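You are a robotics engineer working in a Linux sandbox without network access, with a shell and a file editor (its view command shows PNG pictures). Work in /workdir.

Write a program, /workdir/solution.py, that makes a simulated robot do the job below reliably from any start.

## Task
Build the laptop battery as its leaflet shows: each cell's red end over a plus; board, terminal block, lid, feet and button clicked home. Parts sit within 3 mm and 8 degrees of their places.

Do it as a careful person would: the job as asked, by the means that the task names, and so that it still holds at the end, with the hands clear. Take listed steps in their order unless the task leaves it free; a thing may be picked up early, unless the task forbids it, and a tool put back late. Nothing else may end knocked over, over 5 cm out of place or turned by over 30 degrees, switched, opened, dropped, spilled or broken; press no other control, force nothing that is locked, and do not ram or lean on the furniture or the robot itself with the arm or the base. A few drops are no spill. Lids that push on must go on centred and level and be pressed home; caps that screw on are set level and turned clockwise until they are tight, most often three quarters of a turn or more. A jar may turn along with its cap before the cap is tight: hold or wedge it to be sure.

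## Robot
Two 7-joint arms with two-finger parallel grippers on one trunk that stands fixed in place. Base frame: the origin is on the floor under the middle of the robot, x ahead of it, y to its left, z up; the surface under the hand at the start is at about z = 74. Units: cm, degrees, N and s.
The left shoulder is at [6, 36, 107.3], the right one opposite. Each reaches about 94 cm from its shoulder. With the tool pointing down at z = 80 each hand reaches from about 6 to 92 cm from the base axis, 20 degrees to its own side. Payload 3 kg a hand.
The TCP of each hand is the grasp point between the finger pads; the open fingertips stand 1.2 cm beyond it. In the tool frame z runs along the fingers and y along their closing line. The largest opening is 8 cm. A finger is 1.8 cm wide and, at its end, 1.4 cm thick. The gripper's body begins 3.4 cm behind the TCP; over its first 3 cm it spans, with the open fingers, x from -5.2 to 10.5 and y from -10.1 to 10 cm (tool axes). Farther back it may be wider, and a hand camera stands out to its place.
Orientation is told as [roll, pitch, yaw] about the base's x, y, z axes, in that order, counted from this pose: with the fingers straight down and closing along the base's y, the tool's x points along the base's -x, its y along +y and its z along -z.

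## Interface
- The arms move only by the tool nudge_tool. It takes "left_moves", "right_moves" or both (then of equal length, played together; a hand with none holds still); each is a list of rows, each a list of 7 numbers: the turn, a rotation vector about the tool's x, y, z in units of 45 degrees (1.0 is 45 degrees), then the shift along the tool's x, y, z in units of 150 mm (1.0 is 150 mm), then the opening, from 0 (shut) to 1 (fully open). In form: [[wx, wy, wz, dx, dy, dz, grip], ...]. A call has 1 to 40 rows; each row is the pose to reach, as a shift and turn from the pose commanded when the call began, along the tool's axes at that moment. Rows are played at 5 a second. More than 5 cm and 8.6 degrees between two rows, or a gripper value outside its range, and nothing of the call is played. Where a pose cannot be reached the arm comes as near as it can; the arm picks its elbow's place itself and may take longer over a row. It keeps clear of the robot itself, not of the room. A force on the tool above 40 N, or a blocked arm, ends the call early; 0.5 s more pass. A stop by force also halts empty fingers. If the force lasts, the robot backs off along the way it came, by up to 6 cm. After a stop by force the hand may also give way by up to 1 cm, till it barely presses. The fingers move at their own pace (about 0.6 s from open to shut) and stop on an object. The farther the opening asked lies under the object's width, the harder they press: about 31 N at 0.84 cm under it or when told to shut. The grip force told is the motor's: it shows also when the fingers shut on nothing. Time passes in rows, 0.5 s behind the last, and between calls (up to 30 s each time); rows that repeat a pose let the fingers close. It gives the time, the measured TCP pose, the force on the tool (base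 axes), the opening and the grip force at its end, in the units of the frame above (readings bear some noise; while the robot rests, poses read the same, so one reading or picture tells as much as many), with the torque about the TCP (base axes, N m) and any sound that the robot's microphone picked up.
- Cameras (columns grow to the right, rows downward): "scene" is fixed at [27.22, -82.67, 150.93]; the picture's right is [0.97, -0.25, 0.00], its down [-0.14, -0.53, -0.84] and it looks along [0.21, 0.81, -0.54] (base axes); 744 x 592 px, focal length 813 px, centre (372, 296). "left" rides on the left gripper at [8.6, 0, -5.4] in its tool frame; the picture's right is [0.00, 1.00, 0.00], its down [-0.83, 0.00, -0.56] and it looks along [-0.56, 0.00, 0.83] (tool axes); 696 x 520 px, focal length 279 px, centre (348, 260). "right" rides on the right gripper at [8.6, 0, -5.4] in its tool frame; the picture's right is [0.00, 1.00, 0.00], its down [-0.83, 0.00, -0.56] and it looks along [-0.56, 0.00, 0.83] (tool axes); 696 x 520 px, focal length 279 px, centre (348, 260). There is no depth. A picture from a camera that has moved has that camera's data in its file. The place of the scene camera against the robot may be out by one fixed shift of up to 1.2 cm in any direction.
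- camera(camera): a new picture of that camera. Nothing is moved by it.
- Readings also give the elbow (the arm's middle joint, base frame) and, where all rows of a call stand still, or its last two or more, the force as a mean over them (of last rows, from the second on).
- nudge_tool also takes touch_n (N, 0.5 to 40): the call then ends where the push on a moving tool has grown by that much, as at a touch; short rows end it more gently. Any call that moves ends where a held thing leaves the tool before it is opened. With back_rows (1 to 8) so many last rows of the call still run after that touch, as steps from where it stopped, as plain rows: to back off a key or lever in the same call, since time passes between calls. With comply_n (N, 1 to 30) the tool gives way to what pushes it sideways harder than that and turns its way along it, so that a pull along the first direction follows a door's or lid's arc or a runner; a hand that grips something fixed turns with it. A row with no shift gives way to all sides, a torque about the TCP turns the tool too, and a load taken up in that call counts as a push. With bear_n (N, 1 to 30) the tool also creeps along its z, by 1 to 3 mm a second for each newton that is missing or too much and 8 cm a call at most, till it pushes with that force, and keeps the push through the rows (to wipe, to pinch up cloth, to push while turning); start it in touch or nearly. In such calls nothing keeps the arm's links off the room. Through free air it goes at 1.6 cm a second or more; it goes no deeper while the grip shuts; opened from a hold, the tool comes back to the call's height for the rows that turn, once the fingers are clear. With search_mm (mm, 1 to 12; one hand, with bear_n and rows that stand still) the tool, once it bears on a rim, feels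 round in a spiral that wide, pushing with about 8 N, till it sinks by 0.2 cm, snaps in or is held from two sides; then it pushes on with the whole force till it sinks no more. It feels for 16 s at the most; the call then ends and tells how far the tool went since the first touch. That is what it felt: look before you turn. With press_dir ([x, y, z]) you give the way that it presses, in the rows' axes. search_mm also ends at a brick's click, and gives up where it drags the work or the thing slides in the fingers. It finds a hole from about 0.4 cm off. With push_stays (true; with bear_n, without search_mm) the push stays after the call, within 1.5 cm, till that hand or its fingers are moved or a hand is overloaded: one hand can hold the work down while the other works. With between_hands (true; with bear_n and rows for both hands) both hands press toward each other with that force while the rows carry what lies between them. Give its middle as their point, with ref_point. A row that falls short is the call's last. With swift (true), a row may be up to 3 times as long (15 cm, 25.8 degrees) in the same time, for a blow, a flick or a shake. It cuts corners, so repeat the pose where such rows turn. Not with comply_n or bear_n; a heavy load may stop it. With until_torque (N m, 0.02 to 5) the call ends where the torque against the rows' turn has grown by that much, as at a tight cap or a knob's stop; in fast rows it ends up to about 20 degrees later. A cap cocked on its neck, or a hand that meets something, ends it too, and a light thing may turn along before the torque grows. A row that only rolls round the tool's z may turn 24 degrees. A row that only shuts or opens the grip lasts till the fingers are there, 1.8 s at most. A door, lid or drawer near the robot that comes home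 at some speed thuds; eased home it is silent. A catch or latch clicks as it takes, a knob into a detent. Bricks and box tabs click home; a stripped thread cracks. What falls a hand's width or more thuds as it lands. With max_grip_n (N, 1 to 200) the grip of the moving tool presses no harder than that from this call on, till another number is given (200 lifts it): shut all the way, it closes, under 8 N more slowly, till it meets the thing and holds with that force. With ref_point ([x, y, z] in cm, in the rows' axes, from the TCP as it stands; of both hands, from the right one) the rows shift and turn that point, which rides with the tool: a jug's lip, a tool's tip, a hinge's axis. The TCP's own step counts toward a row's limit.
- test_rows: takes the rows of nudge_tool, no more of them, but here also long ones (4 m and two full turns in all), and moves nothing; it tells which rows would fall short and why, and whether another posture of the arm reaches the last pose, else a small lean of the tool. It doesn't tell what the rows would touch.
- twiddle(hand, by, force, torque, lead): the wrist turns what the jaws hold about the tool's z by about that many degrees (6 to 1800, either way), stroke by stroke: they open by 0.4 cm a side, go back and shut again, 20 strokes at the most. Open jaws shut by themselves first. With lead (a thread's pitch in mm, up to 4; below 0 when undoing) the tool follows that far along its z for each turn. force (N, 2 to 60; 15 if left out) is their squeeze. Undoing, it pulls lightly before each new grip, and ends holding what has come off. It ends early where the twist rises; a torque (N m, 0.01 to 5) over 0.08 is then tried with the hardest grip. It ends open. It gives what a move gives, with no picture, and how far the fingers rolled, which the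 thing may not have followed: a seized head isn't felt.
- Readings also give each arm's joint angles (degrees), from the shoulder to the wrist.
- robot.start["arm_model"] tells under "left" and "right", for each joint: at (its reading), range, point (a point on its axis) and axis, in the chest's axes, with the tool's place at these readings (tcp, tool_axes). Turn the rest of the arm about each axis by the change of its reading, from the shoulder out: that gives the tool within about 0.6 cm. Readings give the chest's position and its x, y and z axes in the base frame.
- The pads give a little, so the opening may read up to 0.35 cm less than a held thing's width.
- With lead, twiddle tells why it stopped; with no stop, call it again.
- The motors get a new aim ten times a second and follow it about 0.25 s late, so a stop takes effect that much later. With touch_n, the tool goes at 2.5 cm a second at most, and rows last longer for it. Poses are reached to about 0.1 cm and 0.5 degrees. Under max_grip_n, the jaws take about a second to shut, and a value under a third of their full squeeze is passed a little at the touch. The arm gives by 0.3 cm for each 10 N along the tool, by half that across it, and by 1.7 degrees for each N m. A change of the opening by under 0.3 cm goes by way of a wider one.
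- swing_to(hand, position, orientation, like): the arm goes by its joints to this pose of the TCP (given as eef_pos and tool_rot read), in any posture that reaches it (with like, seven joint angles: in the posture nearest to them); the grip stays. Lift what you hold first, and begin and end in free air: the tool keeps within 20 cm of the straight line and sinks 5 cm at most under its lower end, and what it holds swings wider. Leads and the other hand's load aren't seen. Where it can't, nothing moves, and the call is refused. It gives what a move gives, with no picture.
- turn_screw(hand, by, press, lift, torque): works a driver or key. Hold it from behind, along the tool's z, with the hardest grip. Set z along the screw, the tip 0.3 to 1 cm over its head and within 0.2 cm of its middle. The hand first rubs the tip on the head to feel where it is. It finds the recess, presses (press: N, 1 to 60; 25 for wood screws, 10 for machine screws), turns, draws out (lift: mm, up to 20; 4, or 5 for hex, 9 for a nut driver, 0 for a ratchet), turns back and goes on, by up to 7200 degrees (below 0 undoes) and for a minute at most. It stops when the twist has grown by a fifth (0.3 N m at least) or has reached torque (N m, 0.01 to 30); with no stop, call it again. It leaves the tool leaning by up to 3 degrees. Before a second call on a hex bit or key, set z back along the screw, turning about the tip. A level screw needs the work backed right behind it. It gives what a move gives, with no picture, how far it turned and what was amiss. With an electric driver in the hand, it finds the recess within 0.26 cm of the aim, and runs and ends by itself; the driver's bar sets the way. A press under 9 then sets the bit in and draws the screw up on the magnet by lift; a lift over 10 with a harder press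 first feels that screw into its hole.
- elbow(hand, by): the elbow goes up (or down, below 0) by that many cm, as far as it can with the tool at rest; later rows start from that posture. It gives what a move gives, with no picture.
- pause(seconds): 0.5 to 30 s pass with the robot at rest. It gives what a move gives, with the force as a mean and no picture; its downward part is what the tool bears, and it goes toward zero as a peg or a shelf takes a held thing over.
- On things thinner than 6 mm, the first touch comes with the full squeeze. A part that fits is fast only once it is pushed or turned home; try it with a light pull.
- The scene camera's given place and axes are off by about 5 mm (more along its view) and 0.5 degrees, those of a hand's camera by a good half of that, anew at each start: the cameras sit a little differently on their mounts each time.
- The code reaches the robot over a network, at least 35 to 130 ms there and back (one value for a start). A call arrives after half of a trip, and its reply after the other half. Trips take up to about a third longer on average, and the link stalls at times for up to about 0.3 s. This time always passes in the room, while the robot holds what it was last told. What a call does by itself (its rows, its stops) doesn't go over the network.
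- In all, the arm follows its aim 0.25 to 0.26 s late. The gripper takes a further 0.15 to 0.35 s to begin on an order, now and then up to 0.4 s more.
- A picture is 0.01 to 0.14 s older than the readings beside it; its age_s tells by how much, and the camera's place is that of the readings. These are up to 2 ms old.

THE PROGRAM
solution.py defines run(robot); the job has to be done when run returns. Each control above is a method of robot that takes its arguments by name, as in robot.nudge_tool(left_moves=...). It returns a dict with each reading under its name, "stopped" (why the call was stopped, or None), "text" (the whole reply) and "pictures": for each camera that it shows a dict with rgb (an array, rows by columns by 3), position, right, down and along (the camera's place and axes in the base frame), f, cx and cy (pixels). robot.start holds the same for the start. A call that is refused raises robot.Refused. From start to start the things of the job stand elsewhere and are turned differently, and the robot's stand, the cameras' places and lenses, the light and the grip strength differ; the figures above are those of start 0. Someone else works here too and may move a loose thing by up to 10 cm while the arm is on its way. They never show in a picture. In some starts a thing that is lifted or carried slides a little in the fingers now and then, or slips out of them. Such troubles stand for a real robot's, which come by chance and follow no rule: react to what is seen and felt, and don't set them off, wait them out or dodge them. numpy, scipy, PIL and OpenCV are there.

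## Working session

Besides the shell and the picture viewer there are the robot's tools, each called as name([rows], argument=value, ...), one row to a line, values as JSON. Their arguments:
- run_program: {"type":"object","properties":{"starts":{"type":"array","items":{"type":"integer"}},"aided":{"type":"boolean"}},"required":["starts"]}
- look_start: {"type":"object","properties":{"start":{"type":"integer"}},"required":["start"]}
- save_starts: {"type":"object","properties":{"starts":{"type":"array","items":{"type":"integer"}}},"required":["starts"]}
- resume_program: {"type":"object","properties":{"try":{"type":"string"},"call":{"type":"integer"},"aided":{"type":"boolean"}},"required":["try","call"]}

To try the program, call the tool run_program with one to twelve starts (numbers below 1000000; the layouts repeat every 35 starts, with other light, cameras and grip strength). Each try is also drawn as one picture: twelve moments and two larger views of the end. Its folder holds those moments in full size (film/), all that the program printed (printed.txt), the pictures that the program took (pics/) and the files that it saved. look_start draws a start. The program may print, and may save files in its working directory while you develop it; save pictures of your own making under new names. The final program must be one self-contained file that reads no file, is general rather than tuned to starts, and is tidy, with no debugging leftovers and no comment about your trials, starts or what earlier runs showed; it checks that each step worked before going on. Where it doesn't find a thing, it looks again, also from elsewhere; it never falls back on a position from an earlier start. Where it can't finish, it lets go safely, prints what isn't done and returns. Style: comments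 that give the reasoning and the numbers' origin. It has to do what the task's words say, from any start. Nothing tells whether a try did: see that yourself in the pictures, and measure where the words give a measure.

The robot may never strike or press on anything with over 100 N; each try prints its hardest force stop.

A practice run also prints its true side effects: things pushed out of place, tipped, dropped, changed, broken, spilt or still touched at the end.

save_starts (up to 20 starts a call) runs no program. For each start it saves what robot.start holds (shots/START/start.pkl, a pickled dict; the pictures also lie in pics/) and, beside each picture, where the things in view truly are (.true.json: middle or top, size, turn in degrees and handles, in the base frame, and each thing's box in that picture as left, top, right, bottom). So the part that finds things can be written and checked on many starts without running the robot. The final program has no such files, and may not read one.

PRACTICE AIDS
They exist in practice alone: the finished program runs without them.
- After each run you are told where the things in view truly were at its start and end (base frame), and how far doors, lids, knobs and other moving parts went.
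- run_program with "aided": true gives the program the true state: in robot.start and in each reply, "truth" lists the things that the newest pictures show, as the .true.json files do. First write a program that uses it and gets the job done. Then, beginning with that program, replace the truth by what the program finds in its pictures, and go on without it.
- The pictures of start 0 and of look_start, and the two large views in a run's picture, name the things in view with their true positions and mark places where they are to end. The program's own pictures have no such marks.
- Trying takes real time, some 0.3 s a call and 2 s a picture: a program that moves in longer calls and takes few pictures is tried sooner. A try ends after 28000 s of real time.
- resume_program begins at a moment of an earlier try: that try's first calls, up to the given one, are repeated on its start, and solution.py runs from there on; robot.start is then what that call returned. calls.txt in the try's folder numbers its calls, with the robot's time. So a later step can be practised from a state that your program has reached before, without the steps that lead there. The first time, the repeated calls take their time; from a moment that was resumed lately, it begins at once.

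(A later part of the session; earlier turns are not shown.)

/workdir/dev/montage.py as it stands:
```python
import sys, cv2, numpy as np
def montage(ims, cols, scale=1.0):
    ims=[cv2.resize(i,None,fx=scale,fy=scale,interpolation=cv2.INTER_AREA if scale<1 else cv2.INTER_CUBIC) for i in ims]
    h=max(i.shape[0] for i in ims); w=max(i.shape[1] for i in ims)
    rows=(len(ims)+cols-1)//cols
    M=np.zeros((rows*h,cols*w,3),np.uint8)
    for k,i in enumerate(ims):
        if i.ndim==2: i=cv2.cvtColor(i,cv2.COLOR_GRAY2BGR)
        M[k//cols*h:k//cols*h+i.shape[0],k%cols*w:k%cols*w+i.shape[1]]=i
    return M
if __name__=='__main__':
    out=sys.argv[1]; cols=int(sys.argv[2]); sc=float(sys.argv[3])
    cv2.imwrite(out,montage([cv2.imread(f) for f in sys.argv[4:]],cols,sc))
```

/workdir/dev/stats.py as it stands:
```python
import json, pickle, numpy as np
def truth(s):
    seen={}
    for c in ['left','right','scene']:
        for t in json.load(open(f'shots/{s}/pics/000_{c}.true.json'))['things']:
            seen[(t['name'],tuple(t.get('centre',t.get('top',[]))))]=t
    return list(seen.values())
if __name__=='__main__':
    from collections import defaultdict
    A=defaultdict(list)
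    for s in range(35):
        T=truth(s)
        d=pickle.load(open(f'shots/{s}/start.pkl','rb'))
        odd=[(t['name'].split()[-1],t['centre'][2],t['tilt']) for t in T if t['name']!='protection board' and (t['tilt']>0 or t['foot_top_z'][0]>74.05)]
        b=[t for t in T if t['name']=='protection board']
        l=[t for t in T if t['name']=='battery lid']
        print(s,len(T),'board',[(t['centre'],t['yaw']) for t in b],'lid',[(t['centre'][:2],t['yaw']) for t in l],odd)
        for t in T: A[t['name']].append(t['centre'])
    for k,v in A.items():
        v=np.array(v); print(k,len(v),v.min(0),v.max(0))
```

```bash
cd /workdir && cat dev/src/85_hand.py dev/src/90_job.py | head -c 29900
```

```text
# ---------------------------------------------------------------------------
# Looking around
# ---------------------------------------------------------------------------

# Where the idle right hand waits, and where the left one looks for the tray from: the first
# view covers the table before the left shoulder, the others what lies around that.
RIGHT_HAND_REST = ((42, -40, 108), (18, -70, 108))
FIRST_LOOKS = ((55, 22, 100), (66, 24, 104), (48, 34, 102), (52, 4, 104), (66, 4, 106))
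# Camera along and above the tray, yaw and pitch: turning and tipping the hand separates
# the camera's mounting error from the tray's place.
CALIBRATION_VIEWS = ((-8, 15, -85, 0), (-3, 17, -85, 24), (0, 16, 0, 0), (3, 17, 75, 24), (8, 15, 75, 0))
SEARCH_ORDER = (LID, CELL, BLOCK, BUTTON, BOARD, FOOT, PLATE)  # the plainest to see first


class Scout:
    """Moves the left hand through free air and keeps the picture of the bench up to date."""

    def __init__(self, robot):
        self.robot = robot
        self.arm = Arm(robot, "left")
        self.camera = Camera(inv(self.arm.pose) @ camera_pose(robot.start["pictures"]["left"]))
        self.bench = self.planner = None
        self.held = None           # the part in the hand, with its pose in the tool's frame

    def look(self):
        picture = self.robot.camera(camera="left")["pictures"]["left"]
        return View(picture, self.arm.pose, self.arm.width, self.camera)

    def go(self, goal, step=4.0, rest=0):
        stopped = self.arm.move(goal, step, rest)
        if stopped or norm(difference(goal, self.arm.pose)[:3]) > 1.5:
            raise Setback(f"the hand did not arrive ({stopped or 'out of reach'})")

    def rise(self, extra=0.0):
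        """Straight up to the travelling height. After a push, the first move can fall short of it."""
        hover = self.planner.hover(self.arm.aim, load_of(self.arm.aim, self.held), extra)
        for _ in range(3):
            if self.arm.pose[2, 3] > hover[2, 3] - 0.3:
                return
            stopped = self.arm.move(hover, step=1.3, rest=1)
            if stopped:
                raise Setback(f"the hand did not rise ({stopped})")

    def follow(self, goal, landing):
        """Go there from the arm's present posture; return whether there was a way.

        With the upper arm upright, the joints can take another course than foreseen,
        so the rest of the way is checked again at each stop.
        """
        arm, planner = self.arm, self.planner
        route = planner.route(arm.aim, [arm.joints], goal, landing, self.held)
        for index, tool in enumerate(route.way if route else ()):
            if index and not planner.followable(arm.joints, [arm.aim, *route.way[index:], landing]):
                return False
            self.go(tool, route.step, rest=2 if tool is goal else 0)
        return route is not None and planner.wall_room(arm.joints) > -0.5

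    def travel(self, goal, landing=None):
        """Go there around the wall and the leaflet; return whether there was a way.

        Where the elbow would swing into the wall, the arm first changes its posture at the hub.
        """
        arm, landing = self.arm, goal if landing is None else landing
        self.rise()
        if self.follow(goal, landing):
            return True
        now, then = (arm.coordinates(tool)[6] for tool in (arm.aim, goal))
        for yaw in (now, (now + then) / 2):
            hub = arm.untwisted(self.planner.hub, np.zeros(3), yaw)
            postures = [arm.posture(hub, swivel) for swivel in SWIVELS]
            onward = self.planner.route(hub, postures, goal, landing, self.held)
            for _ in range(4 if onward and self.follow(hub, hub) else 0):
                arm.take_posture(onward.joints)
                if self.follow(goal, landing):
                    return True
        return False

    def look_from(self, eye, yaw, pitch):
        tool = tool_pose((0, 0, 0), yaw, pitch)
        self.go(shift(*eye - carry(tool, CAMERA_AT)) @ tool, rest=2)
        return self.look()

    def look_at(self, place, offset, yaws=None):
        """A view of this place from about this offset, with as little turning of the hand as will do."""
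        self.arm.opening = FULL_OPENING
        now = self.arm.coordinates(self.arm.aim)[6]
        yaws = yaws or [now + change for change in (0, 30, -30, 60, -60, 90, -90, 135, -135, 180)]
        for tool in itertools.islice(self.planner.viewpoints(place, offset, yaws), 12):
            if self.travel(tool):
                break
        return self.look()

    def views_around(self, place, height, spread, sides):
        return [self.look_at(place, carry(turn(z=yaw), (spread, 0, height))) for yaw in sides]

    def feel_tray(self, tray):
        """The tray's frame at the height that the fingertips feel; pictures miss it by up to 0.1 cm."""
        tool = tool_pose(carry(tray, (-2.2, 0, RIB_TOP + TIP)), yaw_of(tray) + 90)
        self.arm.opening = 0.0
        self.go(shift(z=1.5) @ tool, step=1.5, rest=2)
        touched = self.arm.move(shift(z=-0.5) @ tool, step=0.1, touch_n=TOUCH)
        miss = self.arm.pose[2, 3] - tool[2, 3]
        dbg('FELT', miss, self.arm.pose[2, 3] - TIP - 74, tray[2, 3] - 74)
        self.go(shift(z=6) @ tool)
        self.arm.opening = FULL_OPENING
        if not touched or abs(miss) > 0.3:
            raise Setback("the tray is not where the pictures put it")
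        return shift(z=miss) @ tray

    def find_tray(self):
        """The tray's frame and the views taken of it; this also calibrates the camera."""
        for position in FIRST_LOOKS:
            self.go(tool_pose(position, 0, 10), rest=2)
            views = [self.look()]
            tray = spot_tray(views[0])
            if tray is None:
                continue
            try:
                views += [self.look_from(carry(tray, (x, 0, z)), yaw_of(tray) + 90 + yaw, pitch)
                          for x, z, yaw, pitch in CALIBRATION_VIEWS]
                tray = self.feel_tray(calibrate(views[1:], tray))
                return calibrate(views[1:], tray, keep_height=True), views
            except Setback as trouble:
                print(f"Looking for the tray again: {trouble}.")
        raise Setback("the tray was not found")

    def explore(self):
        """Find the tray, then from above it the room around, and only then look for the parts."""
        idle = Arm(self.robot, "right")
        for position in RIGHT_HAND_REST:
            idle.move(tool_pose(position))
        tray, views = self.find_tray()
        self.camera.table_tone = table_tone(views, tray)
        for height in (29, 33, 24):
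            views += [self.look_from(carry(tray, (x, y, height)), yaw_of(tray) + 90 + yaw, pitch)
                      for x, y, yaw, pitch in ((-12, 0, 75, 0), (4, -15, 0, 18))]
            try:
                self.bench = Bench(views, tray)
                break
            except Setback as trouble:
                print(f"Looking at the room again: {trouble}.")
        else:
            raise Setback("the room around the tray could not be made out")
        self.planner = Planner(self.arm, self.bench)
        sweep = self.bench.sweep(views + self.survey(24))
        self.bench.find_fixtures(sweep)
        self.take_stock(sweep, LIKELY, fallen=False)

    def survey(self, height):
        """Views of the whole table, close enough together to see each part from nearly above."""
        bench, views = self.bench, []
        rows, ahead = (bench.near + 5, -4, 12), yaw_of(bench.frame) + 90
        for column, x in enumerate(np.linspace(bench.right - 6, bench.left + 14, 4)):
            for y in rows[::-1] if column % 2 else rows:
                views.append(self.look_at(carry(bench.frame, (x, y, 0)), height * UP, [ahead]))
        return views

    def examine(self, part):
        """The part as it looks from close by on its four sides, in a list that is empty if it is not there."""
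        height = 16 + max(part.kind.half) / 2
        sides = yaw_of(part.pose @ QUARTER_TURNS[face_up(part.pose)]) + np.arange(0, 360, 90)
        seen = self.bench.closer(part, self.views_around(part.place, height, 8, sides))
        dbg('EXAMINED', part.kind.name, part.place, part.score, *((seen.place, seen.pose[:3, 2], seen.score) if seen else ()))
        return [seen] if seen else []

    def take_stock(self, sweep, least, fallen):
        """Enter the missing parts that these views show; doubtful ones only if there are no better."""
        bench = self.bench
        for kind in filter(bench.missing, SEARCH_ORDER):
            count, found = bench.missing(kind), []
            for part in bench.suspects(kind, sweep, fallen):
                if sum(bench.credit(one) > SURE for one in found) < count and bench.has_room(part, found):
                    seen = self.examine(part) if fallen or part.score < SURE else [part]
                    found += [one for one in seen if bench.credit(one) > least and bench.has_room(one, found)]
            bench.loose += sorted(found, key=bench.credit, reverse=True)[:count]

    def sweeps(self, near):
        """Ever more thorough looks, around this place and then over the whole table, each with the
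        credit that a find needs. What has not turned up elsewhere by the last one may well be doubtful."""
        bench, spot = self.bench, np.append(near[:2], self.bench.frame[2, 3])
        yield bench.sweep(self.views_around(spot, 21, 6, (0, 120, 240)), spot, 15), LIKELY
        yield bench.sweep(self.survey(24)), LIKELY
        yield bench.sweep(self.survey(19)), SUSPECT

    def search(self, near):
        """Look until every part is accounted for, in whatever posture it has come to rest."""
        for sweep, least in self.sweeps(near):
            self.bench.forget_moved(sweep.views)
            self.take_stock(sweep, least, fallen=True)
            if not any(map(self.bench.missing, SEARCH_ORDER)):
                return


# ---------------------------------------------------------------------------
# Building
# ---------------------------------------------------------------------------

PRESS = 26.0           # N; more than the catches need
HARD_PRESS = 32.0      # N; with the arm's lag this comes close to the robot's own stop at 40 N
HOME = 0.25            # the task allows a part 0.3 cm
# Aims beside a seat, as far apart as the chamfer of the board's slot takes in.
PROBES = ((0, 0), (0, 0), (0.1, 0), (-0.1, 0), (0, 0.1), (0, -0.1), (0.2, 0), (-0.2, 0))
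STEPS_PER_SEAT = 20    # finding, drawing out and standing up a fallen part can take eight


class Builder(Scout):
    """Moves the parts into their seats and checks each move."""

    def __init__(self, robot):
        super().__init__(robot)
        self.held_width = 0.0      # the opening at which the fingers hold the part
        self.origin = None         # where the part in the hand was picked up
        self.target = None         # the pose of the tool that the step is heading for
        self.mishap = None         # where something went wrong that has not been looked into yet
        self.pressed = set()       # seats pressed in vain since the last pick
        self.catches = 0           # the count of catches that held before this part
        self.searches = 0          # in a row, for a part that is needed now

    @property
    def clicked(self):
        return self.arm.catches > self.catches

    @property
    def holding(self):
        """The pads give by up to 0.3 cm; a part thinner than that must still keep them apart."""
        give = min(0.3, 0.75 * self.held_width)
        return self.held is not None and abs(self.arm.width - self.held_width) < give

    def check_hold(self):
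        if self.held and not self.holding:
            raise Setback(f"the {self.held.kind.name} is not in the fingers")

    def head_for(self, tool):
        """Travel to right above this pose."""
        self.target = tool
        if not self.travel(self.planner.hover(tool, load_of(tool, self.held)), tool):
            raise Setback("there is no free way")
        self.check_hold()

    def approach(self, goal):
        """Come down to a pose just above the work. A touch below that pose is only the arm's overshoot."""
        stopped = self.arm.move(goal, step=0.5, rest=1, touch_n=2 * TOUCH)
        self.check_hold()
        if stopped and self.arm.pose[2, 3] > goal[2, 3]:
            raise Setback("something is in the way")

    def lower(self, goal, beyond, force=TOUCH):
        """Go down to beyond the goal, or till the push is this hard; return the height left."""
        self.arm.move(shift(z=-beyond) @ goal, step=0.15 if force > TOUCH else 0.1, touch_n=force)
        self.check_hold()
        return self.arm.pose[2, 3] - goal[2, 3]

    def release(self, spare):
        """Open by only this much, so that the fingers do not push the neighbours, and rise."""
        self.arm.set_opening(self.arm.width + spare)
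        self.held = self.target = None
        self.rise()

    def pick(self, part, grip):
        """Grip the part, check by the opening that it is held, and lift it."""
        arm = self.arm
        tool = part.pose @ grip.tool
        along_pads = unit(UP - tool[:3, 1] * tool[2, 1])
        above = shift(*along_pads * (0.6 + part.kind.bite)) @ tool
        self.approach(above)
        arm.settle(above, 0.08)
        thin = part.kind.extent(levelled(part.pose)) < 0.3  # then the fingertips feel for what it lies on
        if self.lower(tool, 0.2 if thin else 0.0, TOUCH / 2 if thin else TOUCH) > 0.3:
            raise Setback(f"the fingers met something beside the {part.kind.name}")
        # Fingertips that rub on the table can jam as they close.
        if arm.reply["stopped"] and not thin:
            arm.move(shift(z=0.08) @ arm.aim)
        if arm.set_opening(0.0):
            arm.move(shift(z=0.1) @ arm.aim, rest=5)
        self.bench.loose.remove(part)
        self.held, self.held_width = Part(part.kind, grip.pinched(inv(arm.pose) @ part.pose)), grip.width
        self.check_hold()
        self.held_width, self.origin = arm.width, part.pose
        self.pressed.clear()
        self.rise()
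        self.catches = arm.catches

    def measure_held(self, view):
        """See how the part lies in the fingers now. Only a clearly better fit shows a big slide."""
        held = self.held
        pose = view.tool @ held.pose
        pivot = 5.0 if held.kind is BOARD else 1.5  # the pads have only the board's thin ends
        seen = fit(held.kind, pose, [view], held_slack(held, 0.08, pivot))
        slid = fit(held.kind, pose, [view], held_slack(held, 0.36, 10.0), reaches=(24, 12, 8, 5))
        dbg('HELD', held.kind.name, place_of(inv(view.tool) @ seen.pose), difference(inv(held.pose), inv(seen.pose) @ view.tool), seen.support, 'wide', difference(inv(held.pose), inv(slid.pose) @ view.tool), slid.support)
        if slid.support > seen.support + 0.16:
            seen = slid
        if seen.support > LIKELY:
            held.pose = inv(view.tool) @ seen.pose

    def measure_lid(self, view):
        """Pressing the lid on can shift the battery by the jig's play of 0.1 cm each way."""
        pose = self.bench.built[LID_SEAT].pose
        slack = lying_slack(LID, pose, 0.06, 0.01, 0, 0.2)
        seen = fit(LID, pose, [view], slack, load_of(view.tool, self.held), reaches=(8, 5))
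        dbg('HOST', difference(pose, seen.pose), seen.support)
        trusted = seen.support > LIKELY and norm(seen.place - place_of(pose)) < 0.18
        self.bench.hosts[LID] = seen.pose if trusted else pose

    def insert(self, seat, twin, aside):
        """Bring the held part down into its seat, aiming this far aside; return whether it went in."""
        arm, view = self.arm, self.look()
        self.measure_held(view)
        if seat.host is LID:
            self.measure_lid(view)
        tool = self.bench.seat_pose(seat) @ shift(*aside) @ twin @ inv(self.held.pose)
        drop = self.planner.drop_at(seat, tool)
        tool = shift(z=drop) @ tool
        if self.planner.clearance(tool, arm.width) < 0:
            raise Setback(f"the {seat.kind.name} has turned too far in the fingers")
        above = shift(z=seat.entry + 0.25) @ tool
        self.approach(above)
        arm.settle(above)
        left = self.lower(tool, 0.15)
        dbg('LOWERED', seat.kind.name, left, arm.catches)
        if left > HOME and not self.clicked:
            # On a rim, bear down and feel for the way in; feeling would tip the board over in the fingers.
            feeling = {} if seat.kind is BOARD else {"search_mm": 3}
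            arm.play([arm.aim] * 8, bear_n=9, press_dir=arm.downward, **feeling)
            self.check_hold()
            left = arm.pose[2, 3] - tool[2, 3]
            dbg('SEARCHED', left, arm.catches)
        if left > HOME + 0.1 and not self.clicked:
            return False
        if seat.click and not self.clicked:
            self.lower(arm.aim, 1.8, PRESS)
            dbg('PRESSED', place_of(arm.pose) - place_of(tool), arm.catches)
            # Without a click it may have sunk into a gap beside its socket, the thin board most easily.
            astray = norm((place_of(arm.pose) - place_of(tool))[:2]) > 0.2 or (seat.kind is BOARD and not drop)
            return self.clicked or not astray
        return True

    def press(self, seat, force):
        """Push on the part's top with the shut fingertips; return how far too high it stands."""
        pose = self.bench.seat_pose(seat)
        top = carry(pose, (0, 0, seat.kind.half[2] + TIP))
        tools = [tool_pose(top, yaw_of(pose) + yaw) for yaw in (0, 180, 90, -90)]
        tools[:2] = sorted(tools[:2], key=lambda tool: self.planner.effort(self.arm.aim, tool))
        tool = next((tool for tool in tools if self.planner.airy(tool, 0)), None)
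        if tool is None:
            raise Setback(f"the hand has no room over the {seat.kind.name}")
        self.arm.opening = 0.0
        self.head_for(tool)
        left = self.lower(tool, 0.4 + force / 25, force)  # the arm gives 0.3 cm for each 10 N
        dbg('FINGERTIP', seat.kind.name, left, self.arm.catches)
        self.target = None
        self.rise()
        return left

    def press_home(self, seat, pose):
        """Press the part down; it is built in once it has clicked and stands at its right height."""
        left = self.press(seat, PRESS if seat.click and not self.clicked else TOUCH)
        if seat.click and not self.clicked:
            left = self.press(seat, HARD_PRESS)
        if abs(left) > HOME or (seat.click and not self.clicked):
            self.pressed.add(seat)
            raise Setback(f"the {seat.kind.name} is not home")
        pose = shift(z=left) @ pose
        self.bench.built[seat], self.catches = Part(seat.kind, pose), self.arm.catches
        if seat.kind is LID:
            self.bench.hosts[LID] = pose

    def build_in(self, seat, goal):
        """Put the held part into its seat, let go, see that it is there and press it home."""
        twin = inv(self.bench.seat_pose(seat)) @ goal
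        # The lid can rest on the tray, where it is easier to grip well than where it came from.
        for aside in PROBES if seat.kind is BOARD else PROBES[:3]:
            if self.insert(seat, twin, aside) or seat.kind is LID:
                break
            self.rise()
        else:
            raise Setback(f"the {seat.kind.name} does not go in")
        self.release(0.45)
        part = Part(seat.kind, self.bench.seat_pose(seat) @ twin)
        if not self.bench.still_there(part, [self.look()], lean=1.0, up=0.1):
            raise Setback(f"the {seat.kind.name} is not seen in its place")
        self.press_home(seat, part.pose)

    def set_down(self, goal):
        """Lower the held part till it touches, let go and see how it has come to rest."""
        self.lower(goal @ inv(self.held.pose), 0.3, TOUCH / 2)
        part = Part(self.held.kind, self.arm.pose @ self.held.pose)
        self.release(0.8)
        self.rise(2.0)
        self.bench.loose += self.examine(part)

    def draw_out(self, plan):
        """Bear lightly on the part with the shut fingertips and slide it over the table."""
        arm = self.arm
        if abs(self.lower(plan.part.pose @ plan.grip.tool, 0.5)) > 0.4:
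            raise Setback(f"the fingertips did not come down on the {plan.part.kind.name}")
        self.bench.loose.remove(plan.part)
        goal = plan.goal @ inv(plan.part.pose) @ arm.aim
        if arm.move(goal, step=0.5, bear_n=TOUCH, press_dir=arm.downward, touch_n=PRESS):
            raise Setback(f"the {plan.part.kind.name} does not slide")
        self.target = None
        self.rise(2.0)
        self.search(place_of(arm.pose))  # it may have come only part of the way

    def plan(self, seat):
        """The easiest move towards filling this seat; what lies on the jig has to go first."""
        bench, planner = self.bench, self.planner
        in_the_way = list(filter(bench.on_jig, bench.loose))
        mine = [part for part in bench.loose if part.kind is seat.kind]
        ways = (planner.to_seat, planner.stood_up, planner.set_aside, planner.drawn_out)
        for parts, way in itertools.product((in_the_way, mine), ways):
            plans = [way(part, seat, bench.things(but=[part])) for part in parts
                     if part in mine or way != planner.to_seat]
            if any(plans):
                return min(filter(None, plans), key=lambda plan: plan.cost)
        if planner.shunned:
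            planner.shunned.clear()
            return self.plan(seat)
        bench.loose.remove(mine[0])  # a new look may show it otherwise
        self.mishap = mine[0].place
        raise Setback(f"there is no way to grip a {seat.kind.name}")

    def step(self, seat):
        """One move of a part: into this seat, or to where that becomes possible."""
        arm, bench = self.arm, self.bench
        mine = [part for part in bench.loose if part.kind is seat.kind]
        self.searches = 0 if mine else self.searches + 1
        if not mine:
            return self.search(place_of(arm.pose))
        for part in mine:
            found = bench.seat_under(part)
            if found and found[0] not in self.pressed:
                bench.loose.remove(part)
                self.catches = min(self.catches, sum(built.click for built in bench.built))
                return self.press_home(*found)
        plan = self.plan(seat)
        dbg('PLAN', plan.part.kind.name, bool(plan.seat), plan.cost, arm.coordinates(plan.part.pose @ plan.grip.tool), plan.grip.width)
        arm.opening = plan.grip.opening
        self.head_for(plan.part.pose @ plan.grip.tool)
        seen = bench.still_there(plan.part, [self.look()])
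        if seen is None:
            bench.loose.remove(plan.part)
            raise Setback(f"the {plan.part.kind.name} is no longer where it was")
        plan.part.pose = seen.pose
        if plan.grip.closing is None:
            return self.draw_out(plan)
        self.pick(plan.part, plan.grip)
        self.head_for(plan.goal @ inv(self.held.pose))
        return self.build_in(seat, plan.goal) if plan.seat else self.set_down(plan.goal)

    def inspect(self):
        """Look along the battery; return whether all that was built in and can be seen still is."""
        bench, count = self.bench, len(self.bench.built)
        clicking = [seat for seat in bench.built if seat.click]
        if self.arm.catches < len(clicking):  # one of them has popped out again
            for seat in filter(bench.uncovered, clicking):
                self.press(seat, PRESS)
        self.rise(2.0)
        bench.forget_moved([self.look_at(carry(bench.frame, (x, 0, 2)), 17 * UP) for x in (-9, 0, 9)])
        return len(bench.built) == count

    def let_go(self):
        """Put back what is in the hand; if that fails too, lower it till it touches and open there."""
        origin, self.origin = self.origin, None
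        if self.holding and origin is not None:
            self.head_for(origin @ inv(self.held.pose))
            self.set_down(origin)
        elif self.held and self.arm.width > 0.15:
            self.arm.move(shift(z=-8) @ self.arm.aim, step=0.4, touch_n=TOUCH)
            self.release(1.0)
        self.held = None
        self.rise(3.0)

    def recover(self):
        """Empty the hand and look around. The pose that failed is shunned, unless the part just slipped."""
        if self.target is not None and (self.holding or not self.held):
            self.planner.shunned.append(self.target)
        self.target = None
        self.let_go()
        self.search(self.mishap)
        self.mishap = None

    def build(self):
        """Fill the seats in the leaflet's order, with a last look before the lid goes on and at the end."""
        bench, steps = self.bench, []
        while True:
            seat = next((seat for seat in SEATS if seat not in bench.built), None)
            steps.append(seat)
            if steps.count(seat) > STEPS_PER_SEAT or self.searches > 2:
                return
            try:
                if self.mishap is not None:
                    self.recover()
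                elif seat and (bench.covered or seat.kind is not LID):
                    self.step(seat)
                elif self.inspect():
                    bench.covered = True
                    if seat is None:
                        return
            except (Setback, self.robot.Refused) as trouble:
                print(f"Looking again, as {trouble}.")
                if self.mishap is None:
                    self.mishap = place_of(self.arm.pose)

    def withdraw(self):
        """Empty the hand and take it well clear of the battery."""
        self.origin = None
        self.let_go()
        self.arm.opening = FULL_OPENING
        if not self.travel(self.arm.first_pose):
            self.travel(tool_pose(self.planner.hub + 8 * UP))


def run(robot):
    """Build the battery, and tell what is left undone."""
    builder = Builder(robot)
    try:
        builder.explore()
        dbg('STOCK', ' '.join('%s %.2f' % (p.kind.name[-5:], p.score) for p in builder.bench.loose))
        builder.build()
        builder.withdraw()
    except (Setback, robot.Refused) as trouble:
        print(f"Stopping, as {trouble}.")
    built = builder.bench.built if builder.bench else {}
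    undone = [seat.kind.name for seat in SEATS if seat not in built]
    print(f"Not built in: {', '.join(undone)}." if undone else "The battery is built.")
```

```bash
cd /workdir && for s in 39 44 49 52 55 61; do echo == $s; ./bl 036 $s 22; done
```

```text
== 39
INJECT board 0.17
EX [41. 6.46 74.61] 0.63 [40.99 6.47 74.65] [-0.02 -1. -0.01] 0.64
PL False 1.36 [41.93 6.44 75.82 0.57 0.06 0 -0.88] 1.8
EX [ 40.56 -13.77 74.18] 0.0 [ 40.54 -13.74 74.19] [-1. 0.02 0 ] 0.64
PL False 4.08 [ 40.15 -13.73 75.66 -0.01 -31.02 0 -1.28] 4.4
EX [48.65 -0.21 74.89] 0.0 [48.78 -0.22 74.89] [-0.01 0.25 0.97] 0.59
PL True 0.59 [ 48.77 0.08 76.31 0.16 -7.6 0 -89.05] 4.4
HELD board [-0.06 0 1.45] [-0.01 0 0.05 -0.08 1.08 0.08] 0.68 wide [-0.01 0 0.05 -0.06 1.1 0.05] 0.68
PRINT drop 2 118
INJECT board 0.2
EX [48.77 2.48 76.01] 0.66 [48.77 2.47 75.99] [0 0.97 -0.23] 0.65
PL False 0.0 [ 48.77 2.47 77.17 0 0 0. -179.79] 1.8
PRINT  the board is not in the fingers.
EX [49.07 3.41 75.76] 0.64 [49.06 3.39 75.79] [ 0.01 -1. -0.01] 0.66
PL False 13.45 [50.76 3.17 77.2 0.2 12.72 0 38.35] 1.8
PRINT  the board is not in the fingers.
EX [48.83 3.55 75.8 ] 0.66 [48.83 3.55 75.81] [-0.02 -1. -0.01] 0.62
PRINT  there is no way to grip a board.
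EX [48.82 3.56 75.75] 0.49 [48.83 3.55 75.8 ] [-0.02 -1. -0.01] 0.66
PRINT  there is no way to grip a board.
EX [48.82 3.54 75.76] 0.53 [48.83 3.56 75.77] [-0.02 -1. 0 ] 0.65
EX [48.67 2.21 77.58] 0.24 [48.82 3.56 75.79] [-0.02 -1. -0.02] 0.62
== 44
INJECT board 0.46
EX [55.76 12.3 74.21] 0.55 [55.76 12.28 74.22] [ 0.16 -0.99 0 ] 0.64
PL False 4.17 [ 55.76 12.27 75.4 0.03 -0.01 0 -15.75] 1.8
EX [54.28 -8.53 74.24] 0.0 [54.23 -8.22 74.2 ] [-0.99 -0.15 0 ] 0.65
PL False 4.74 [ 53.64 -8.31 75.66 -0.03 -31.04 0 8.76] 4.4
EX [63.62 4.79 74.95] 0.0 [63.59 5.19 75.22] [-0.03 -0.04 1. ] 0.46
PL True 0.0 [ 63.55 5.14 76.61 1.78 2.02 0 -90.06] 4.4
PRINT  the board is no longer where it was.
EX [51.65 16.09 75.05] 0.38
EX [65.25 5.16 76.14] 0.22
EX [85.43 44.16 75.6 ] 0.29
EX [85.45 44.13 75.62] 0.31
EX [64.58 45.55 76.21] 0.39
PRINT FAILED
PRINT The battery is built.
== 49
INJECT board 0.93
EX [72.94 50.5 75.69] 0.43
EX [63.22 11.2 76.03] 0.56 [63.21 11.19 76.05] [ 0.39 -0.92 -0.01] 0.65
PL False 4.25 [ 63.37 10.82 77.47 -0.16 51.67 0 -67.18] 4.4
PRINT  the hand did not arrive (stopped in row 5 (left hand): the held thing left the tool; the commanded
EX [62.29 12.04 76.1 ] 0.68 [62.29 12.02 76.06] [ 0.73 -0.68 -0.01] 0.62
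PL False 0.0 [ 62.32 12.03 77.24 -1.23 0.41 0 -42.89] 4.4
EX [57.49 -6.75 74.21] 0.0 [57.49 -6.76 74.22] [ 0.73 -0.68 0 ] 0.68
PL False 4.24 [ 57.81 -7.06 75.66 -0.01 -25. 0 -223.22] 4.4
PRINT  the board is no longer where it was.
EX [52.05 -4.33 74.18] 0.65 [52.07 -4.31 74.2 ] [ 0.56 -0.83 0 ] 0.7
PL False 0.0 [ 52.07 -4.31 75.38 0.01 0 0. -55.77] 4.4
EX [55.76 -6.89 74.23] 0.0 [55.75 -6.88 74.19] [ 0.9 -0.43 0 ] 0.67
PL False 4.08 [ 56.1 -7.05 75.66 -0.03 -30.99 0 -205.71] 4.4
EX [63.74 4.74 74.84] 0.0 [63.74 4.43 74.61] [0 0.79 0.61] 0.62
PL False 4.08 [ 63.73 3.85 76.01 0.27 6.52 0 -89.91] 4.4
EX [63.87 4.83 74.92] 0.0 [63.84 4.78 74.84] [-0.01 0.42 0.91] 0.62
PL True 0.58 [ 63.84 4.85 76.29 0 -7. 0 -90.17] 4.4
HELD board [-0.1 0 1.44] [-0.04 0 0.05 -0.02 5.05 -0.04] 0.67 wide [-0.04 0 0.05 -0.02 5.07 -0.04] 0.66
PRINT drop 2 237
INJECT board 0.61
EX [63.52 11.31 75.9 ] 0.59 [63.53 11.31 75.9 ] [ 0 -1. 0.03] 0.67
== 52
INJECT board 0.21
EX [40.71 24.84 74.15] 0.58 [40.69 24.83 74.18] [-0.15 0.99 0 ] 0.66
PL False 10.8 [ 42.37 25.22 75.64 -0.01 -18.95 0 -196.26] 1.8
PRINT  the board is not in the fingers.
EX [40.57 24.67 74.18] 0.58 [40.57 24.68 74.2 ] [-0.2 0.98 0 ] 0.65
PL False 14.84 [ 41.94 25.09 75.71 -0.03 -24.96 0 -206.46] 1.8
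PRINT  the board is not in the fingers.
EX [40.63 24.92 74.18] 0.57 [40.6 24.92 74.18] [-0.07 1. 0 ] 0.63
PL False 11.06 [ 42.12 25.05 75.71 0.04 32.99 0 -21.09] 1.8
PRINT  the board is not in the fingers.
EX [39.99 24.18 74.15] 0.61 [39.98 24.17 74.19] [-0.03 1. 0 ] 0.66
PL False 5.74 [ 39.96 24.61 75.63 0.04 -24.99 0 -88.09] 4.4
EX [48.7 19.76 74.9 ] 0.0 [48.7 19.65 74.73] [0. 0.65 0.76] 0.59
PL False 10 [ 48.7 19.65 76.86 0 0. 0 -90. ] 0.0
PRINT  the fingertips did not come down on the board.
PL False 10 [ 48.54 19.95 77.13 0 25. 0 -60. ] 0.0
PRINT  the fingertips did not come down on the board.
PL False 8.8 [ 48.7 20.42 76.61 0.09 -22.01 0 -89.88] 4.4
PRINT  the board is no longer where it was.
EX [48.7 19.21 74.41] 0.62 [48.69 19.21 74.47] [0 0.89 0.46] 0.66
PL False 0.88 [ 48.69 18.67 75.57 0.14 27.35 0 -89.96] 4.4
EX [52.78 9.54 74.09] 0.0 [52.91 9.53 74.17] [ 0.5 0.87 0 ] 0.64
== 55
INJECT board 0.97
EX [58.36 4.44 75.92] 0.59 [58.38 4.44 75.92] [ 0.01 -1. 0.03] 0.65
PL False 0.48 [58.38 4.47 77.16 -1.86 0.23 0 0.51] 1.8
PRINT  the board is not in the fingers.
EX [58.66 5.06 76.15] 0.67 [58.67 5.09 76.12] [0. 0.04 1. ] 0.76
PRINT BOARD IN
PRINT The battery is built.
== 61
INJECT board 0.44
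EX [50.92 7.81 74.46] 0.54 [50.93 7.8 74.38] [ 0.03 -0.96 -0.27] 0.6
PL False 0.0 [50.93 7.8 75.56 0 0 0 1.55] 1.8
EX [ 51.98 -12.11 74.35] 0.0 [ 52.01 -12.02 74.22] [-0.48 -0.88 0 ] 0.6
PL False 4.25 [ 51.82 -12.36 75.64 0.05 51.03 0 -118.52] 4.4
EX [53.88 7.6 75. ] 0.0
EX [54.67 5.49 76.84] 0.53
EX [54.62 7.85 76.4 ] 0.47 [54.4 7.63 76.2 ] [-0.01 0 1. ] 0.32
EX [55.73 43.61 75.48] 0.28
EX [54.35 8.24 76.05] 0.3 [54.37 7.6 76.18] [-0.01 0.02 1. ] 0.43
PL True 0.42 [54.36 7.64 77.56 -1.39 -0.79 0 -0.14] 4.4
PRINT  the board is no longer where it was.
EX [54.38 8.04 76.09] 0.41 [54.38 7.65 76.1 ] [-0.02 0.04 1. ] 0.43
EX [54.34 6.06 76.07] 0.3
EX [54.39 7.96 75.76] 0.36 [54.39 8.23 76.1 ] [-0.03 0 1. ] 0.35
EX [54.81 5.74 78.09] 0.49 [54.41 8.29 75.19] [ 0 -0.04 1. ] 0.39
EX [54.78 7.12 76.75] 0.41 [54.4 7.93 76.13] [-0.01 0.02 1. ] 0.33
EX [54.38 7.52 76.13] 0.4 [54.39 7.71 76.27] [-0.03 -0.01 1. ] 0.44
EX [54.41 8.24 75.68] 0.27
EX [54.49 7.48 75.97] 0.58 [53.98 7.56 74.85] [ 0.49 0 0.87] 0.49
PRINT FAILED
PRINT The battery is built.
```

```bash
cd /workdir && cat dev/src/70_bench.py
```

```text
# ---------------------------------------------------------------------------
# The bench: what stands where
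# ---------------------------------------------------------------------------

SURE = 0.42            # true things score this and more, look-alikes less
LIKELY = 0.3           # enough for a thing seen just where it is expected
SUSPECT = 0.2          # enough to go and look from close by
CLUTTER = 0.23         # where there are many edges, as in the tray, look-alikes score this much more


def first_line(places, strength, start):
    """Middle of the first long straight line beyond start, counted from the jig outward."""
    beyond = (places / start > 1) & (strength > 0.25)
    if not beyond.any():
        raise Setback("an edge of the table is not in view")
    close = beyond & (abs(places) < abs(places[beyond]).min() + 2.5)
    return np.average(places[close], weights=strength[close])


def table_edges(chart):
    """The table's left (at the wall), right and near edge; the jig is screwed on square to them."""
    across = np.percentile(chart.grain[abs(chart.ys) < 20, :, 0], 30, axis=0)
    along = np.percentile(-chart.grain[:, abs(chart.xs) < 24, 0], 30, axis=1)
    # The kit's own long edges all lie nearer to the jig than these starts.
    return (first_line(chart.xs, across, -33), first_line(chart.xs, across, 22),
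            first_line(chart.ys, along, -18))


def find_leaflet(chart, frame, views):
    """The leaflet, by its foot line: white behind it, and table before it and beside its ends."""
    whiteness = blur(np.clip(chart.tones[..., 2], 0, 0.08), 1.5)
    inside = np.c_[np.linspace(-1, 1, 15) * (LEAFLET.half[0] - 1), np.full(15, 0.7)]
    outside = np.r_[inside[1:-1] * [1, -1], inside[[0, -1]] * [1.1, 1]]
    feet = plane_grid(inv(chart.origin) @ frame, (-25, 25), (8, 30), 0.4)[..., :2].reshape(-1, 1, 2)

    def contrast(yaw):
        white, table = (sample(whiteness, (feet + points @ turn(z=yaw)[:2, :2].T) / chart.pitch)
                        for points in (inside, outside))
        return (white - table).mean(1)

    yaw = max(range(-25, 26), key=lambda yaw: contrast(yaw).max())
    foot = chart.origin @ shift(*feet[contrast(yaw).argmax(), 0], 0.5) @ turn(z=yaw)
    guess = foot @ LEAFLET.postures[0] @ shift(y=LEAFLET.half[1])
    leaflet = fit(LEAFLET, guess, views, lying_slack(LEAFLET, guess, 0.6, 0.1, 0.7, 1.0))
    if leaflet.support < SURE:
        raise Setback("the leaflet is not in view")
    return leaflet


def within(places, solids, margin=0.0):
    """Which places lie, seen from above, inside one of these level boxes."""
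    inside = np.zeros(len(places), bool)
    for middle, half in solids:
        level = np.c_[places[:, :2], np.full(len(places), middle[2, 3])]
        inside |= (abs(carry(inv(middle), level)) < half + margin).all(1)
    return inside


class Bench:
    """The room around the tray, the parts that lie about and those that are built in."""

    def __init__(self, views, tray):
        self.frame = tray
        self.hosts = {TRAY: tray}  # what parts are built into; the lid joins it later
        chart = Chart(views, tray, (-55, 45), (-35, 34), 0.25)
        self.left, self.right, self.near = table_edges(chart)
        leaflet = find_leaflet(chart, tray, views).pose
        x, y, z = LEAFLET.half
        foot = shift(*carry(leaflet, (0, -y, 0))) @ turn(z=yaw_of(leaflet))
        self.under_leaflet = box(foot, (-x, x), (0, 30), (-1, 1))
        # The wall and the leaflet with its prop, which the hand cannot pass over.
        self.tall = [box(tray, (self.left - 20, self.left), (-90, 90), (-50, 120)),
                     box(leaflet, (-x, x), (-y, y), (-12, z))]
        self.table = box(tray, (self.left, 90), (self.near, 90), (-4, 0))
        self.jig = box(tray, (-15.6, 15.6), (-4.6, 4.6), (0, 0.8))
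        self.shell = [box(tray, x, y, (0, top)) for x, y, top in TRAY_BUILD]
        # Another kit lies on the next table; a cell can roll onto the low rims of its first things.
        self.next_rims = box(tray, (self.right + 7, self.right + 12), (self.near, 32), (0, 0.45))
        next_kit = box(tray, (self.right + 12, 90), (self.near, 90), (0, 2))
        self.fixtures = [self.jig, self.next_rims, next_kit, *self.shell]
        self.trivets = []          # low things that parts may stand on
        self.slots = []            # poses in which the stand holds a board
        self.slot_walls = []
        self.loose, self.built = [], {}
        self.covered = False       # whether the lid may hide what is in the tray

    def seat_pose(self, seat):
        return self.hosts[seat.host] @ shift(*seat.place)

    def empty_seats(self, kind):
        return [seat for seat in SEATS
                if seat.kind is kind and seat.host in self.hosts and seat not in self.built]

    def uncovered(self, seat):
        return not self.covered or LID in (seat.host, seat.kind)

    def seat_under(self, part):
        """(seat, the part's pose in it) if the part already stands in an empty seat of its own."""
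        for seat, twin in itertools.product(self.empty_seats(part.kind), part.kind.twins):
            pose = self.seat_pose(seat) @ twin
            miss = difference(pose, part.pose)
            askew = norm(miss[3:])
            if part.kind.axis is not None:
                askew = angle_between(pose[:3, part.kind.axis], part.pose[:3, part.kind.axis])
            if norm(miss[:2]) < 0.3 and abs(miss[2]) < seat.entry and askew < 10:
                return seat, pose
        return None

    def things(self, but=()):
        """Boxes of all that stands on the table."""
        parts = [*self.loose, *self.built.values()]
        return self.fixtures + self.slot_walls + [part.solid for part in parts if part not in but]

    def top(self):
        """The height of the tallest of them."""
        return max(middle[2, 3] + abs(middle[2, :3]) @ half for middle, half in self.things())

    def has_room(self, part, others=()):
        """Whether a part can be there at all: the jig's orange corners look much like the button."""
        taken = [other.solid for other in (*self.loose, *self.built.values(), *others)]
        room = gaps([part.kernel], [self.table, *self.fixtures, *taken]).min()
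        return room > -0.05 or bool(self.seat_under(part))

    def screens(self, but=None):
        """What can hide a part in the tray or in the stand; the tray's depths are too dark to count."""
        depths = box(self.frame, (-13.6, 13.6), (-2.9, 2.9), (0, 1.45))
        return [depths, *self.shell, *self.slot_walls,
                *((part.pose, 0.9 * part.kind.half) for part in self.built.values() if part is not but)]

    def sweep(self, views, around=None, radius=0.0):
        """These views, to be searched around a place or else over the whole table."""
        x, y = (self.left, self.right + 15), (self.near - 1, 32)
        if around is not None:
            u, v, _ = carry(inv(self.frame), around)
            x, y = (u - radius, u + radius), (v - radius, v + radius)
        return Sweep(views, self.frame, x, y)

    def from_edge(self, places):
        return carry(inv(self.frame), places)[..., 1] - self.near

    def on_jig(self, part):
        return within(part.place[None], [self.jig])[0]

    def in_clutter(self, part):
        return within(part.place[None], [self.jig, self.next_rims])[0]

    def credit(self, part):
        """Its score, less what a look-alike would gain at its place; few of those stand right in a seat."""
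        return part.score - CLUTTER * self.in_clutter(part) / (2 if self.seat_under(part) else 1)

    def on_table(self, places):
        """Which of these places are on the table top itself."""
        u, v, _ = carry(inv(self.frame), places).T
        return ((self.left + 0.7 < u) & (u < self.right + 7) & (v > self.near)
                & ~within(places, [self.under_leaflet, self.jig]))

    def find_fixtures(self, sweep):
        """The cell rest with its pegs, and the stand with its five slots."""
        for kind, top in ((REST, 0.65), (STAND, 0.5)):
            found = [fit(kind, guess, nearest_views(sweep.views, place_of(guess)),
                         lying_slack(kind, guess, 0.3, 0, 0, 1))
                     for _, guess in sweep.guesses(kind, UPRIGHT, 0.0, self.on_table, 3)]
            best = max(found, key=lambda part: part.score, default=None)
            if best is None or best.score < LIKELY:
                continue
            x, y, z = kind.half
            base = best.pose @ shift(z=-z)
            self.trivets.append(box(base, (-x, x), (-y, y), (0, top)))
            if kind is STAND:
                middles = [base @ shift(along) for along in (-8, -4, 0, 4, 8)]
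                self.slots = [middle @ shift(z=top + BOARD.half[2]) for middle in middles]
                self.slot_walls = [box(middle, (-0.5, 0.5), (-2.8, 2.8), (0, 1.2)) for middle in middles]
        self.fixtures += self.trivets

    def at_rest(self, kind, guess, views):
        """The part near this pose: level on the table or in its slot, unless something props it up."""
        screens = self.screens()
        lean = 2.0 if kind is LID else 6.0
        level = levelled(guess)
        slotted = kind is BOARD and level[2, 2] > 0.5 and within(place_of(level)[None], self.slot_walls)[0]
        level[2, 3] = self.frame[2, 3] + kind.extent(level) + STAND.size[2] * slotted
        flat = fit(kind, level, views, lying_slack(kind, level, 0.3, 0.02, 0.1, lean / 2), screens)
        room = gaps([flat.solid], self.things()).min()
        if room > 0.5:
            return flat
        propped = fit(kind, guess, views, lying_slack(kind, guess, 0.3, 0.3, lean, lean / 2), screens)
        return flat if (slotted or room > -0.25) and flat.support > propped.support - 0.06 else propped

    def refit(self, kind, guess, views):
        """The same, the right way round; a rough guess may mislead about that, so it is asked twice."""
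        part = self.at_rest(kind, right_way_round(kind, guess, views, self.screens()), views)
        pose = right_way_round(kind, part.pose, views, self.screens())
        return part if np.allclose(pose, part.pose) else self.at_rest(kind, pose, views)

    def candidates(self, kind, sweep, count, fallen):
        """The best fit at each likely spot, the likeliest first; `fallen` also tries unusual rests."""
        floors = [(0.0, self.on_table), (0.5, lambda places: within(places, self.trivets, 2.0))]
        if fallen:
            floors += [(height, lambda places: within(places, [self.jig], 1.0))
                       for height in (0.8, 1.4, 2.0, 2.6, 3.2)]
            floors += [(0.3, lambda places: within(places, [self.next_rims], 1.0))]
        berths = [(1.0, slot) for slot in self.slots if kind is BOARD]
        berths += [(0.35, self.seat_pose(seat)) for seat in self.empty_seats(kind) if fallen]
        guesses = [(score, pose) for score, pose in berths if sweep.covers(place_of(pose))]
        if kind is LID and fallen:
            guesses += [(1.0, pose) for view in sweep.views for pose in lids_by_label(view)]
        for posture in kind.postures if fallen or kind is PLATE else kind.postures[:1]:
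            for floor, allowed in floors:
                guesses += sweep.guesses(kind, posture, floor, allowed, 4 + 3 * count)
        guesses = [pose for _, pose in sorted(guesses, key=lambda guess: -guess[0])]
        while guesses:
            spot = place_of(guesses[0])
            here = [norm((place_of(guess) - spot)[:2]) < 1.5 for guess in guesses]
            views = nearest_views(sweep.views, spot)
            if views:
                fits = [self.refit(kind, guess, views) for guess in itertools.compress(guesses, here)]
                yield max(fits, key=lambda part: part.score)
            guesses = [guess for guess, tried in zip(guesses, here) if not tried]

    def missing(self, kind):
        known = [*self.loose, *self.built.values()]
        return sum(seat.kind is kind for seat in SEATS) - sum(part.kind is kind for part in known)

    def suspects(self, kind, sweep, fallen):
        """Fits that may be the parts of this kind that are not accounted for, the best first."""
        count, sure, doubtful = self.missing(kind), [], []
        for part in itertools.islice(self.candidates(kind, sweep, count, fallen), 12 + 4 * count):
            if part.score > SUSPECT and self.has_room(part, sure):
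                (sure if part.score > SURE and not self.in_clutter(part) else doubtful).append(part)
            if len(sure) == count:
                break
        return sorted(sure + doubtful, key=self.credit, reverse=True)[:count + 3]

    def closer(self, part, views):
        """The part as close views show it; it may have toppled or lean, or the first fit may have erred."""
        def worth(one):
            return self.has_room(one) * (one.score + 0.04 * (one is same))

        kind = part.kind
        sweep = self.sweep(views, part.place, max(kind.half) + 2.5)
        same = self.refit(kind, part.pose, views)
        best = max([same, *itertools.islice(self.candidates(kind, sweep, 0, True), 3)], key=worth)
        if len(kind.postures) > 1:
            same, lengthwise = best, np.eye(3)[np.argmax(kind.size)]
            best = max([same, *(self.refit(kind, same.pose @ turn(*roll * lengthwise), views)
                                for roll in (-45, -22, 22, 45))], key=worth)
        if not self.has_room(best) or best.score < LIKELY:
            return None
        if kind.marked_face:
            as_is, flipped = (mark_evidence(kind, best.pose @ flip, views, self.screens()) for flip in FLIPS)
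            best.pose = best.pose @ FLIPS[int(flipped > as_is + 0.1)]
        return best

    def still_there(self, part, views, lean=0.3, up=0.03):
        """The part as these views show it, or None if it is not where it was or not the same way round."""
        screens = self.screens(but=part)
        least = SURE if part.kind is LID else LIKELY  # slid along itself, the lid keeps most of its edges
        for aside in (0.15, 0.04):  # with more freedom, a fit can stray to a neighbour's edges
            slack = lying_slack(part.kind, part.pose, aside, up, lean, 2.0)
            seen = fit(part.kind, part.pose, views, slack, screens)
            same_way = np.allclose(right_way_round(part.kind, seen.pose, views, screens), seen.pose)
            dbg('THERE', part.kind.name, part in self.built.values(), len(views), lean, difference(part.pose, seen.pose), seen.support, seen.tint, same_way)
            if norm((seen.place - part.place)[:2]) < 0.3:
                return seen if same_way and seen.score > least else None
        return None

    def forget_moved(self, views):
        """Strike out the parts that these views ought to show and do not."""
        def gone(part):
            above = [view for view in nearest_views(views, part.place, 3)
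                     if angle_between(view.eye - part.place, UP) < 35]
            return bool(above) and self.still_there(part, above) is None

        self.loose = [part for part in self.loose if not gone(part)]
        self.built = {seat: part for seat, part in self.built.items()
                      if not (self.uncovered(seat) and gone(part))}
```

```bash
cd /workdir && cat dev/load.py && cat /tmp/t3.py
```

```text
import glob, json, sys, os, pickle, time
sys.path.insert(0,'/workdir/dev')
from montage import montage
from stats import truth
for _f in sorted(glob.glob('/workdir/dev/src/*.py')): exec(compile(open(_f).read(),_f,'exec'))
def load(run,which=None):
    cal=np.load(run+'/cal.npz'); meta=[json.loads(l) for l in open(run+'/views.jsonl')]
    meta=[m for m in meta if m['cam']=='left']
    files=sorted((f for f in glob.glob(run+'/pics/*_left.png') if not f.endswith('/000_left.png')),key=lambda f:int(os.path.basename(f).split('_')[0]))
    V=[]; cam=Camera(cal['mount'])
    for k,(f,m) in enumerate(zip(files,meta)):
        if which is not None and k not in which: continue
        p=json.load(open(f[:-3]+'json')); p['rgb']=cv2.imread(f)[...,::-1]
        r,pi,y=m['rot']; tool=shift(*m['pos'])@turn(z=y)@turn(y=pi)@turn(x=r)@FINGERS_DOWN
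        v=View(p,tool,m['w'],cam); v.raw=np.ascontiguousarray(p['rgb'][...,::-1]); v.truth=m['truth']; v.k=k; V.append(v)
    cam.table_tone=cal['tone'] if 'tone' in cal else table_tone(V[:6],cal['tray'])
    return cal['tray'],V
def start_of(run): return int(run.split('start')[-1])
SURVEYS=sorted(glob.glob('/workdir/runs/009_*')+glob.glob('/workdir/runs/010_*'),key=start_of)

KINDS={'cell':CELL,'plate':PLATE,'board':BOARD,'block':BLOCK,'lid':LID,'foot':FOOT,'button':BUTTON}
def true_pose(t):
    k=KINDS[t['name'].split()[-1]]; P=shift(*t['centre'])@turn(z=t['yaw'])
    if k is LID: P=P@shift(z=-0.25)
    return k,P
def overlay(v,kind,pose,r=None,size=200,gam=0.7,others=()):
    c=v.project(place_of(pose)); r=r or max(25,1.25*abs(v.project(corners((pose,kind.half)))-c).max()); sc=size/2/r
    M=np.array([[sc,0,size/2-sc*c[0]],[0,sc,size/2-sc*c[1]]])
    im=cv2.warpAffine(v.raw,M,(size,size),flags=cv2.INTER_CUBIC); im=(255*(im/255.)**gam).astype(np.uint8)
    for P,col in [(o,(255,255,0)) for o in others]+[(pose,(255,0,255))]:
        for q in v.project(carry(P,outline_in(v,kind,P,())[0])):
            q=(M@np.r_[q,1]).round().astype(int)
            if 0<=q.min() and q.max()<size: im[q[1],q[0]]=col
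    return im
def old_shots(r):
    S=pickle.load(open(f'runs/{r}_start0/shots.pkl','rb')); tray,V=load('runs/009_start0',range(6)); out=[]
    for p in S:
        m=p['reading']; r_,pi,y=m['left_tool_rot']; tool=shift(*m['left_eef_pos'])@turn(z=y)@turn(y=pi)@turn(x=r_)@FINGERS_DOWN
        v=View(p,tool,m['left_width'],V[0].camera); v.raw=np.ascontiguousarray(p['rgb'][...,::-1]); v.tag=p['tag']; v.truth=p['reply'].get('truth'); out.append(v)
    return tray,out
def dbg(*a): pass

np.set_printoptions(precision=2,suppress=True,linewidth=170)
def bench_of(run,nbuilt=0):
    tray,V=load(run,range(20)); b=Bench(V[:8],tray); b.find_fixtures(b.sweep(V))
    for s in SEATS[:nbuilt]:
        b.built[s]=Part(s.kind,b.seat_pose(s))
        if s.kind is LID: b.hosts[LID]=b.seat_pose(s)
    b.covered=nbuilt>=12
    return b
def pics_before(run,word):
    out=[];k=None
    for l in open(run+'/log.txt'):
        if ' pic ' in l: k=int(l.split()[-1])
        if l.startswith(word): out.append((k,l.strip()))
    return out
class FakeRobot:
    def __init__(s,n): s.start=pickle.load(open(f'/workdir/shots/{n%35}/start.pkl','rb'))
def builder_of(run,nbuilt):
    B=Builder(FakeRobot(start_of(run))); B.bench=bench_of(run,nbuilt); B.planner=Planner(B.arm,B.bench); return B
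def cached_builder(s,nbuilt):
    d,T=pickle.load(open('/workdir/out/benches.pkl','rb'))[s]
    b=Bench.__new__(Bench); b.__dict__=d; b.hosts={TRAY:b.frame}
    for seat in SEATS[:nbuilt]:
        b.built[seat]=Part(seat.kind,b.seat_pose(seat))
        if seat.kind is LID: b.hosts[LID]=b.seat_pose(seat)
    b.loose=[Part(*true_pose(t)) for t in T if t['name'].split()[-1] in KINDS and true_pose(t)[0] in [x.kind for x in SEATS[nbuilt+1:]]]
    B=Builder(FakeRobot(s)); B.bench=b; B.planner=Planner(B.arm,b); return B
exec(open('dev/load.py').read())
seat=SEATS[10]
print([(len(grip_table(BOARD,f)),len(rightings(BOARD,f))) for f in range(6)])
for s,pl,top in ((39,(43.53,5.45,74.78),(-0.12,-0.99,0)),(44,(56.95,12.25,74.19),(0,-1,0)),(49,(59.25,9.21,75.2),(-0.59,-0.74,-0.32)),(52,(41.54,24.54,74.22),(-0.31,0.95,0)),(55,(48.48,6.4,74.73),(-0.05,1,0)),(61,(46.98,8.97,74.72),(0.02,1,0)),(41,(62.4,5.44,76.14),(-0.03,-1,0))):
    B=cached_builder(s%35,10); b,P=B.bench,B.planner; th=b.things()
    z=unit(np.array(top,float)); y=unit(np.cross(z,UP)); M=shift(*pl); M[:3,:3]=np.c_[np.cross(y,z),y,z]
    p=Part(BOARD,M); print(s)
    for k in range(4):
        t=time.time(); plan=P.to_seat(p,seat,th) or P.stood_up(p,seat,th) or P.set_aside(p,seat,th)
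        if not plan: print('   none',time.time()-t); break
        print('  ',bool(plan.seat),'%.1f'%plan.cost,B.arm.coordinates(p.pose@plan.grip.tool),'->',B.arm.coordinates(plan.goal@plan.grip.holding),carry(inv(b.frame),place_of(plan.goal)),plan.goal[:3,2],'%.1f s'%(time.time()-t))
        if plan.seat: break
        p=Part(BOARD,plan.goal)
```

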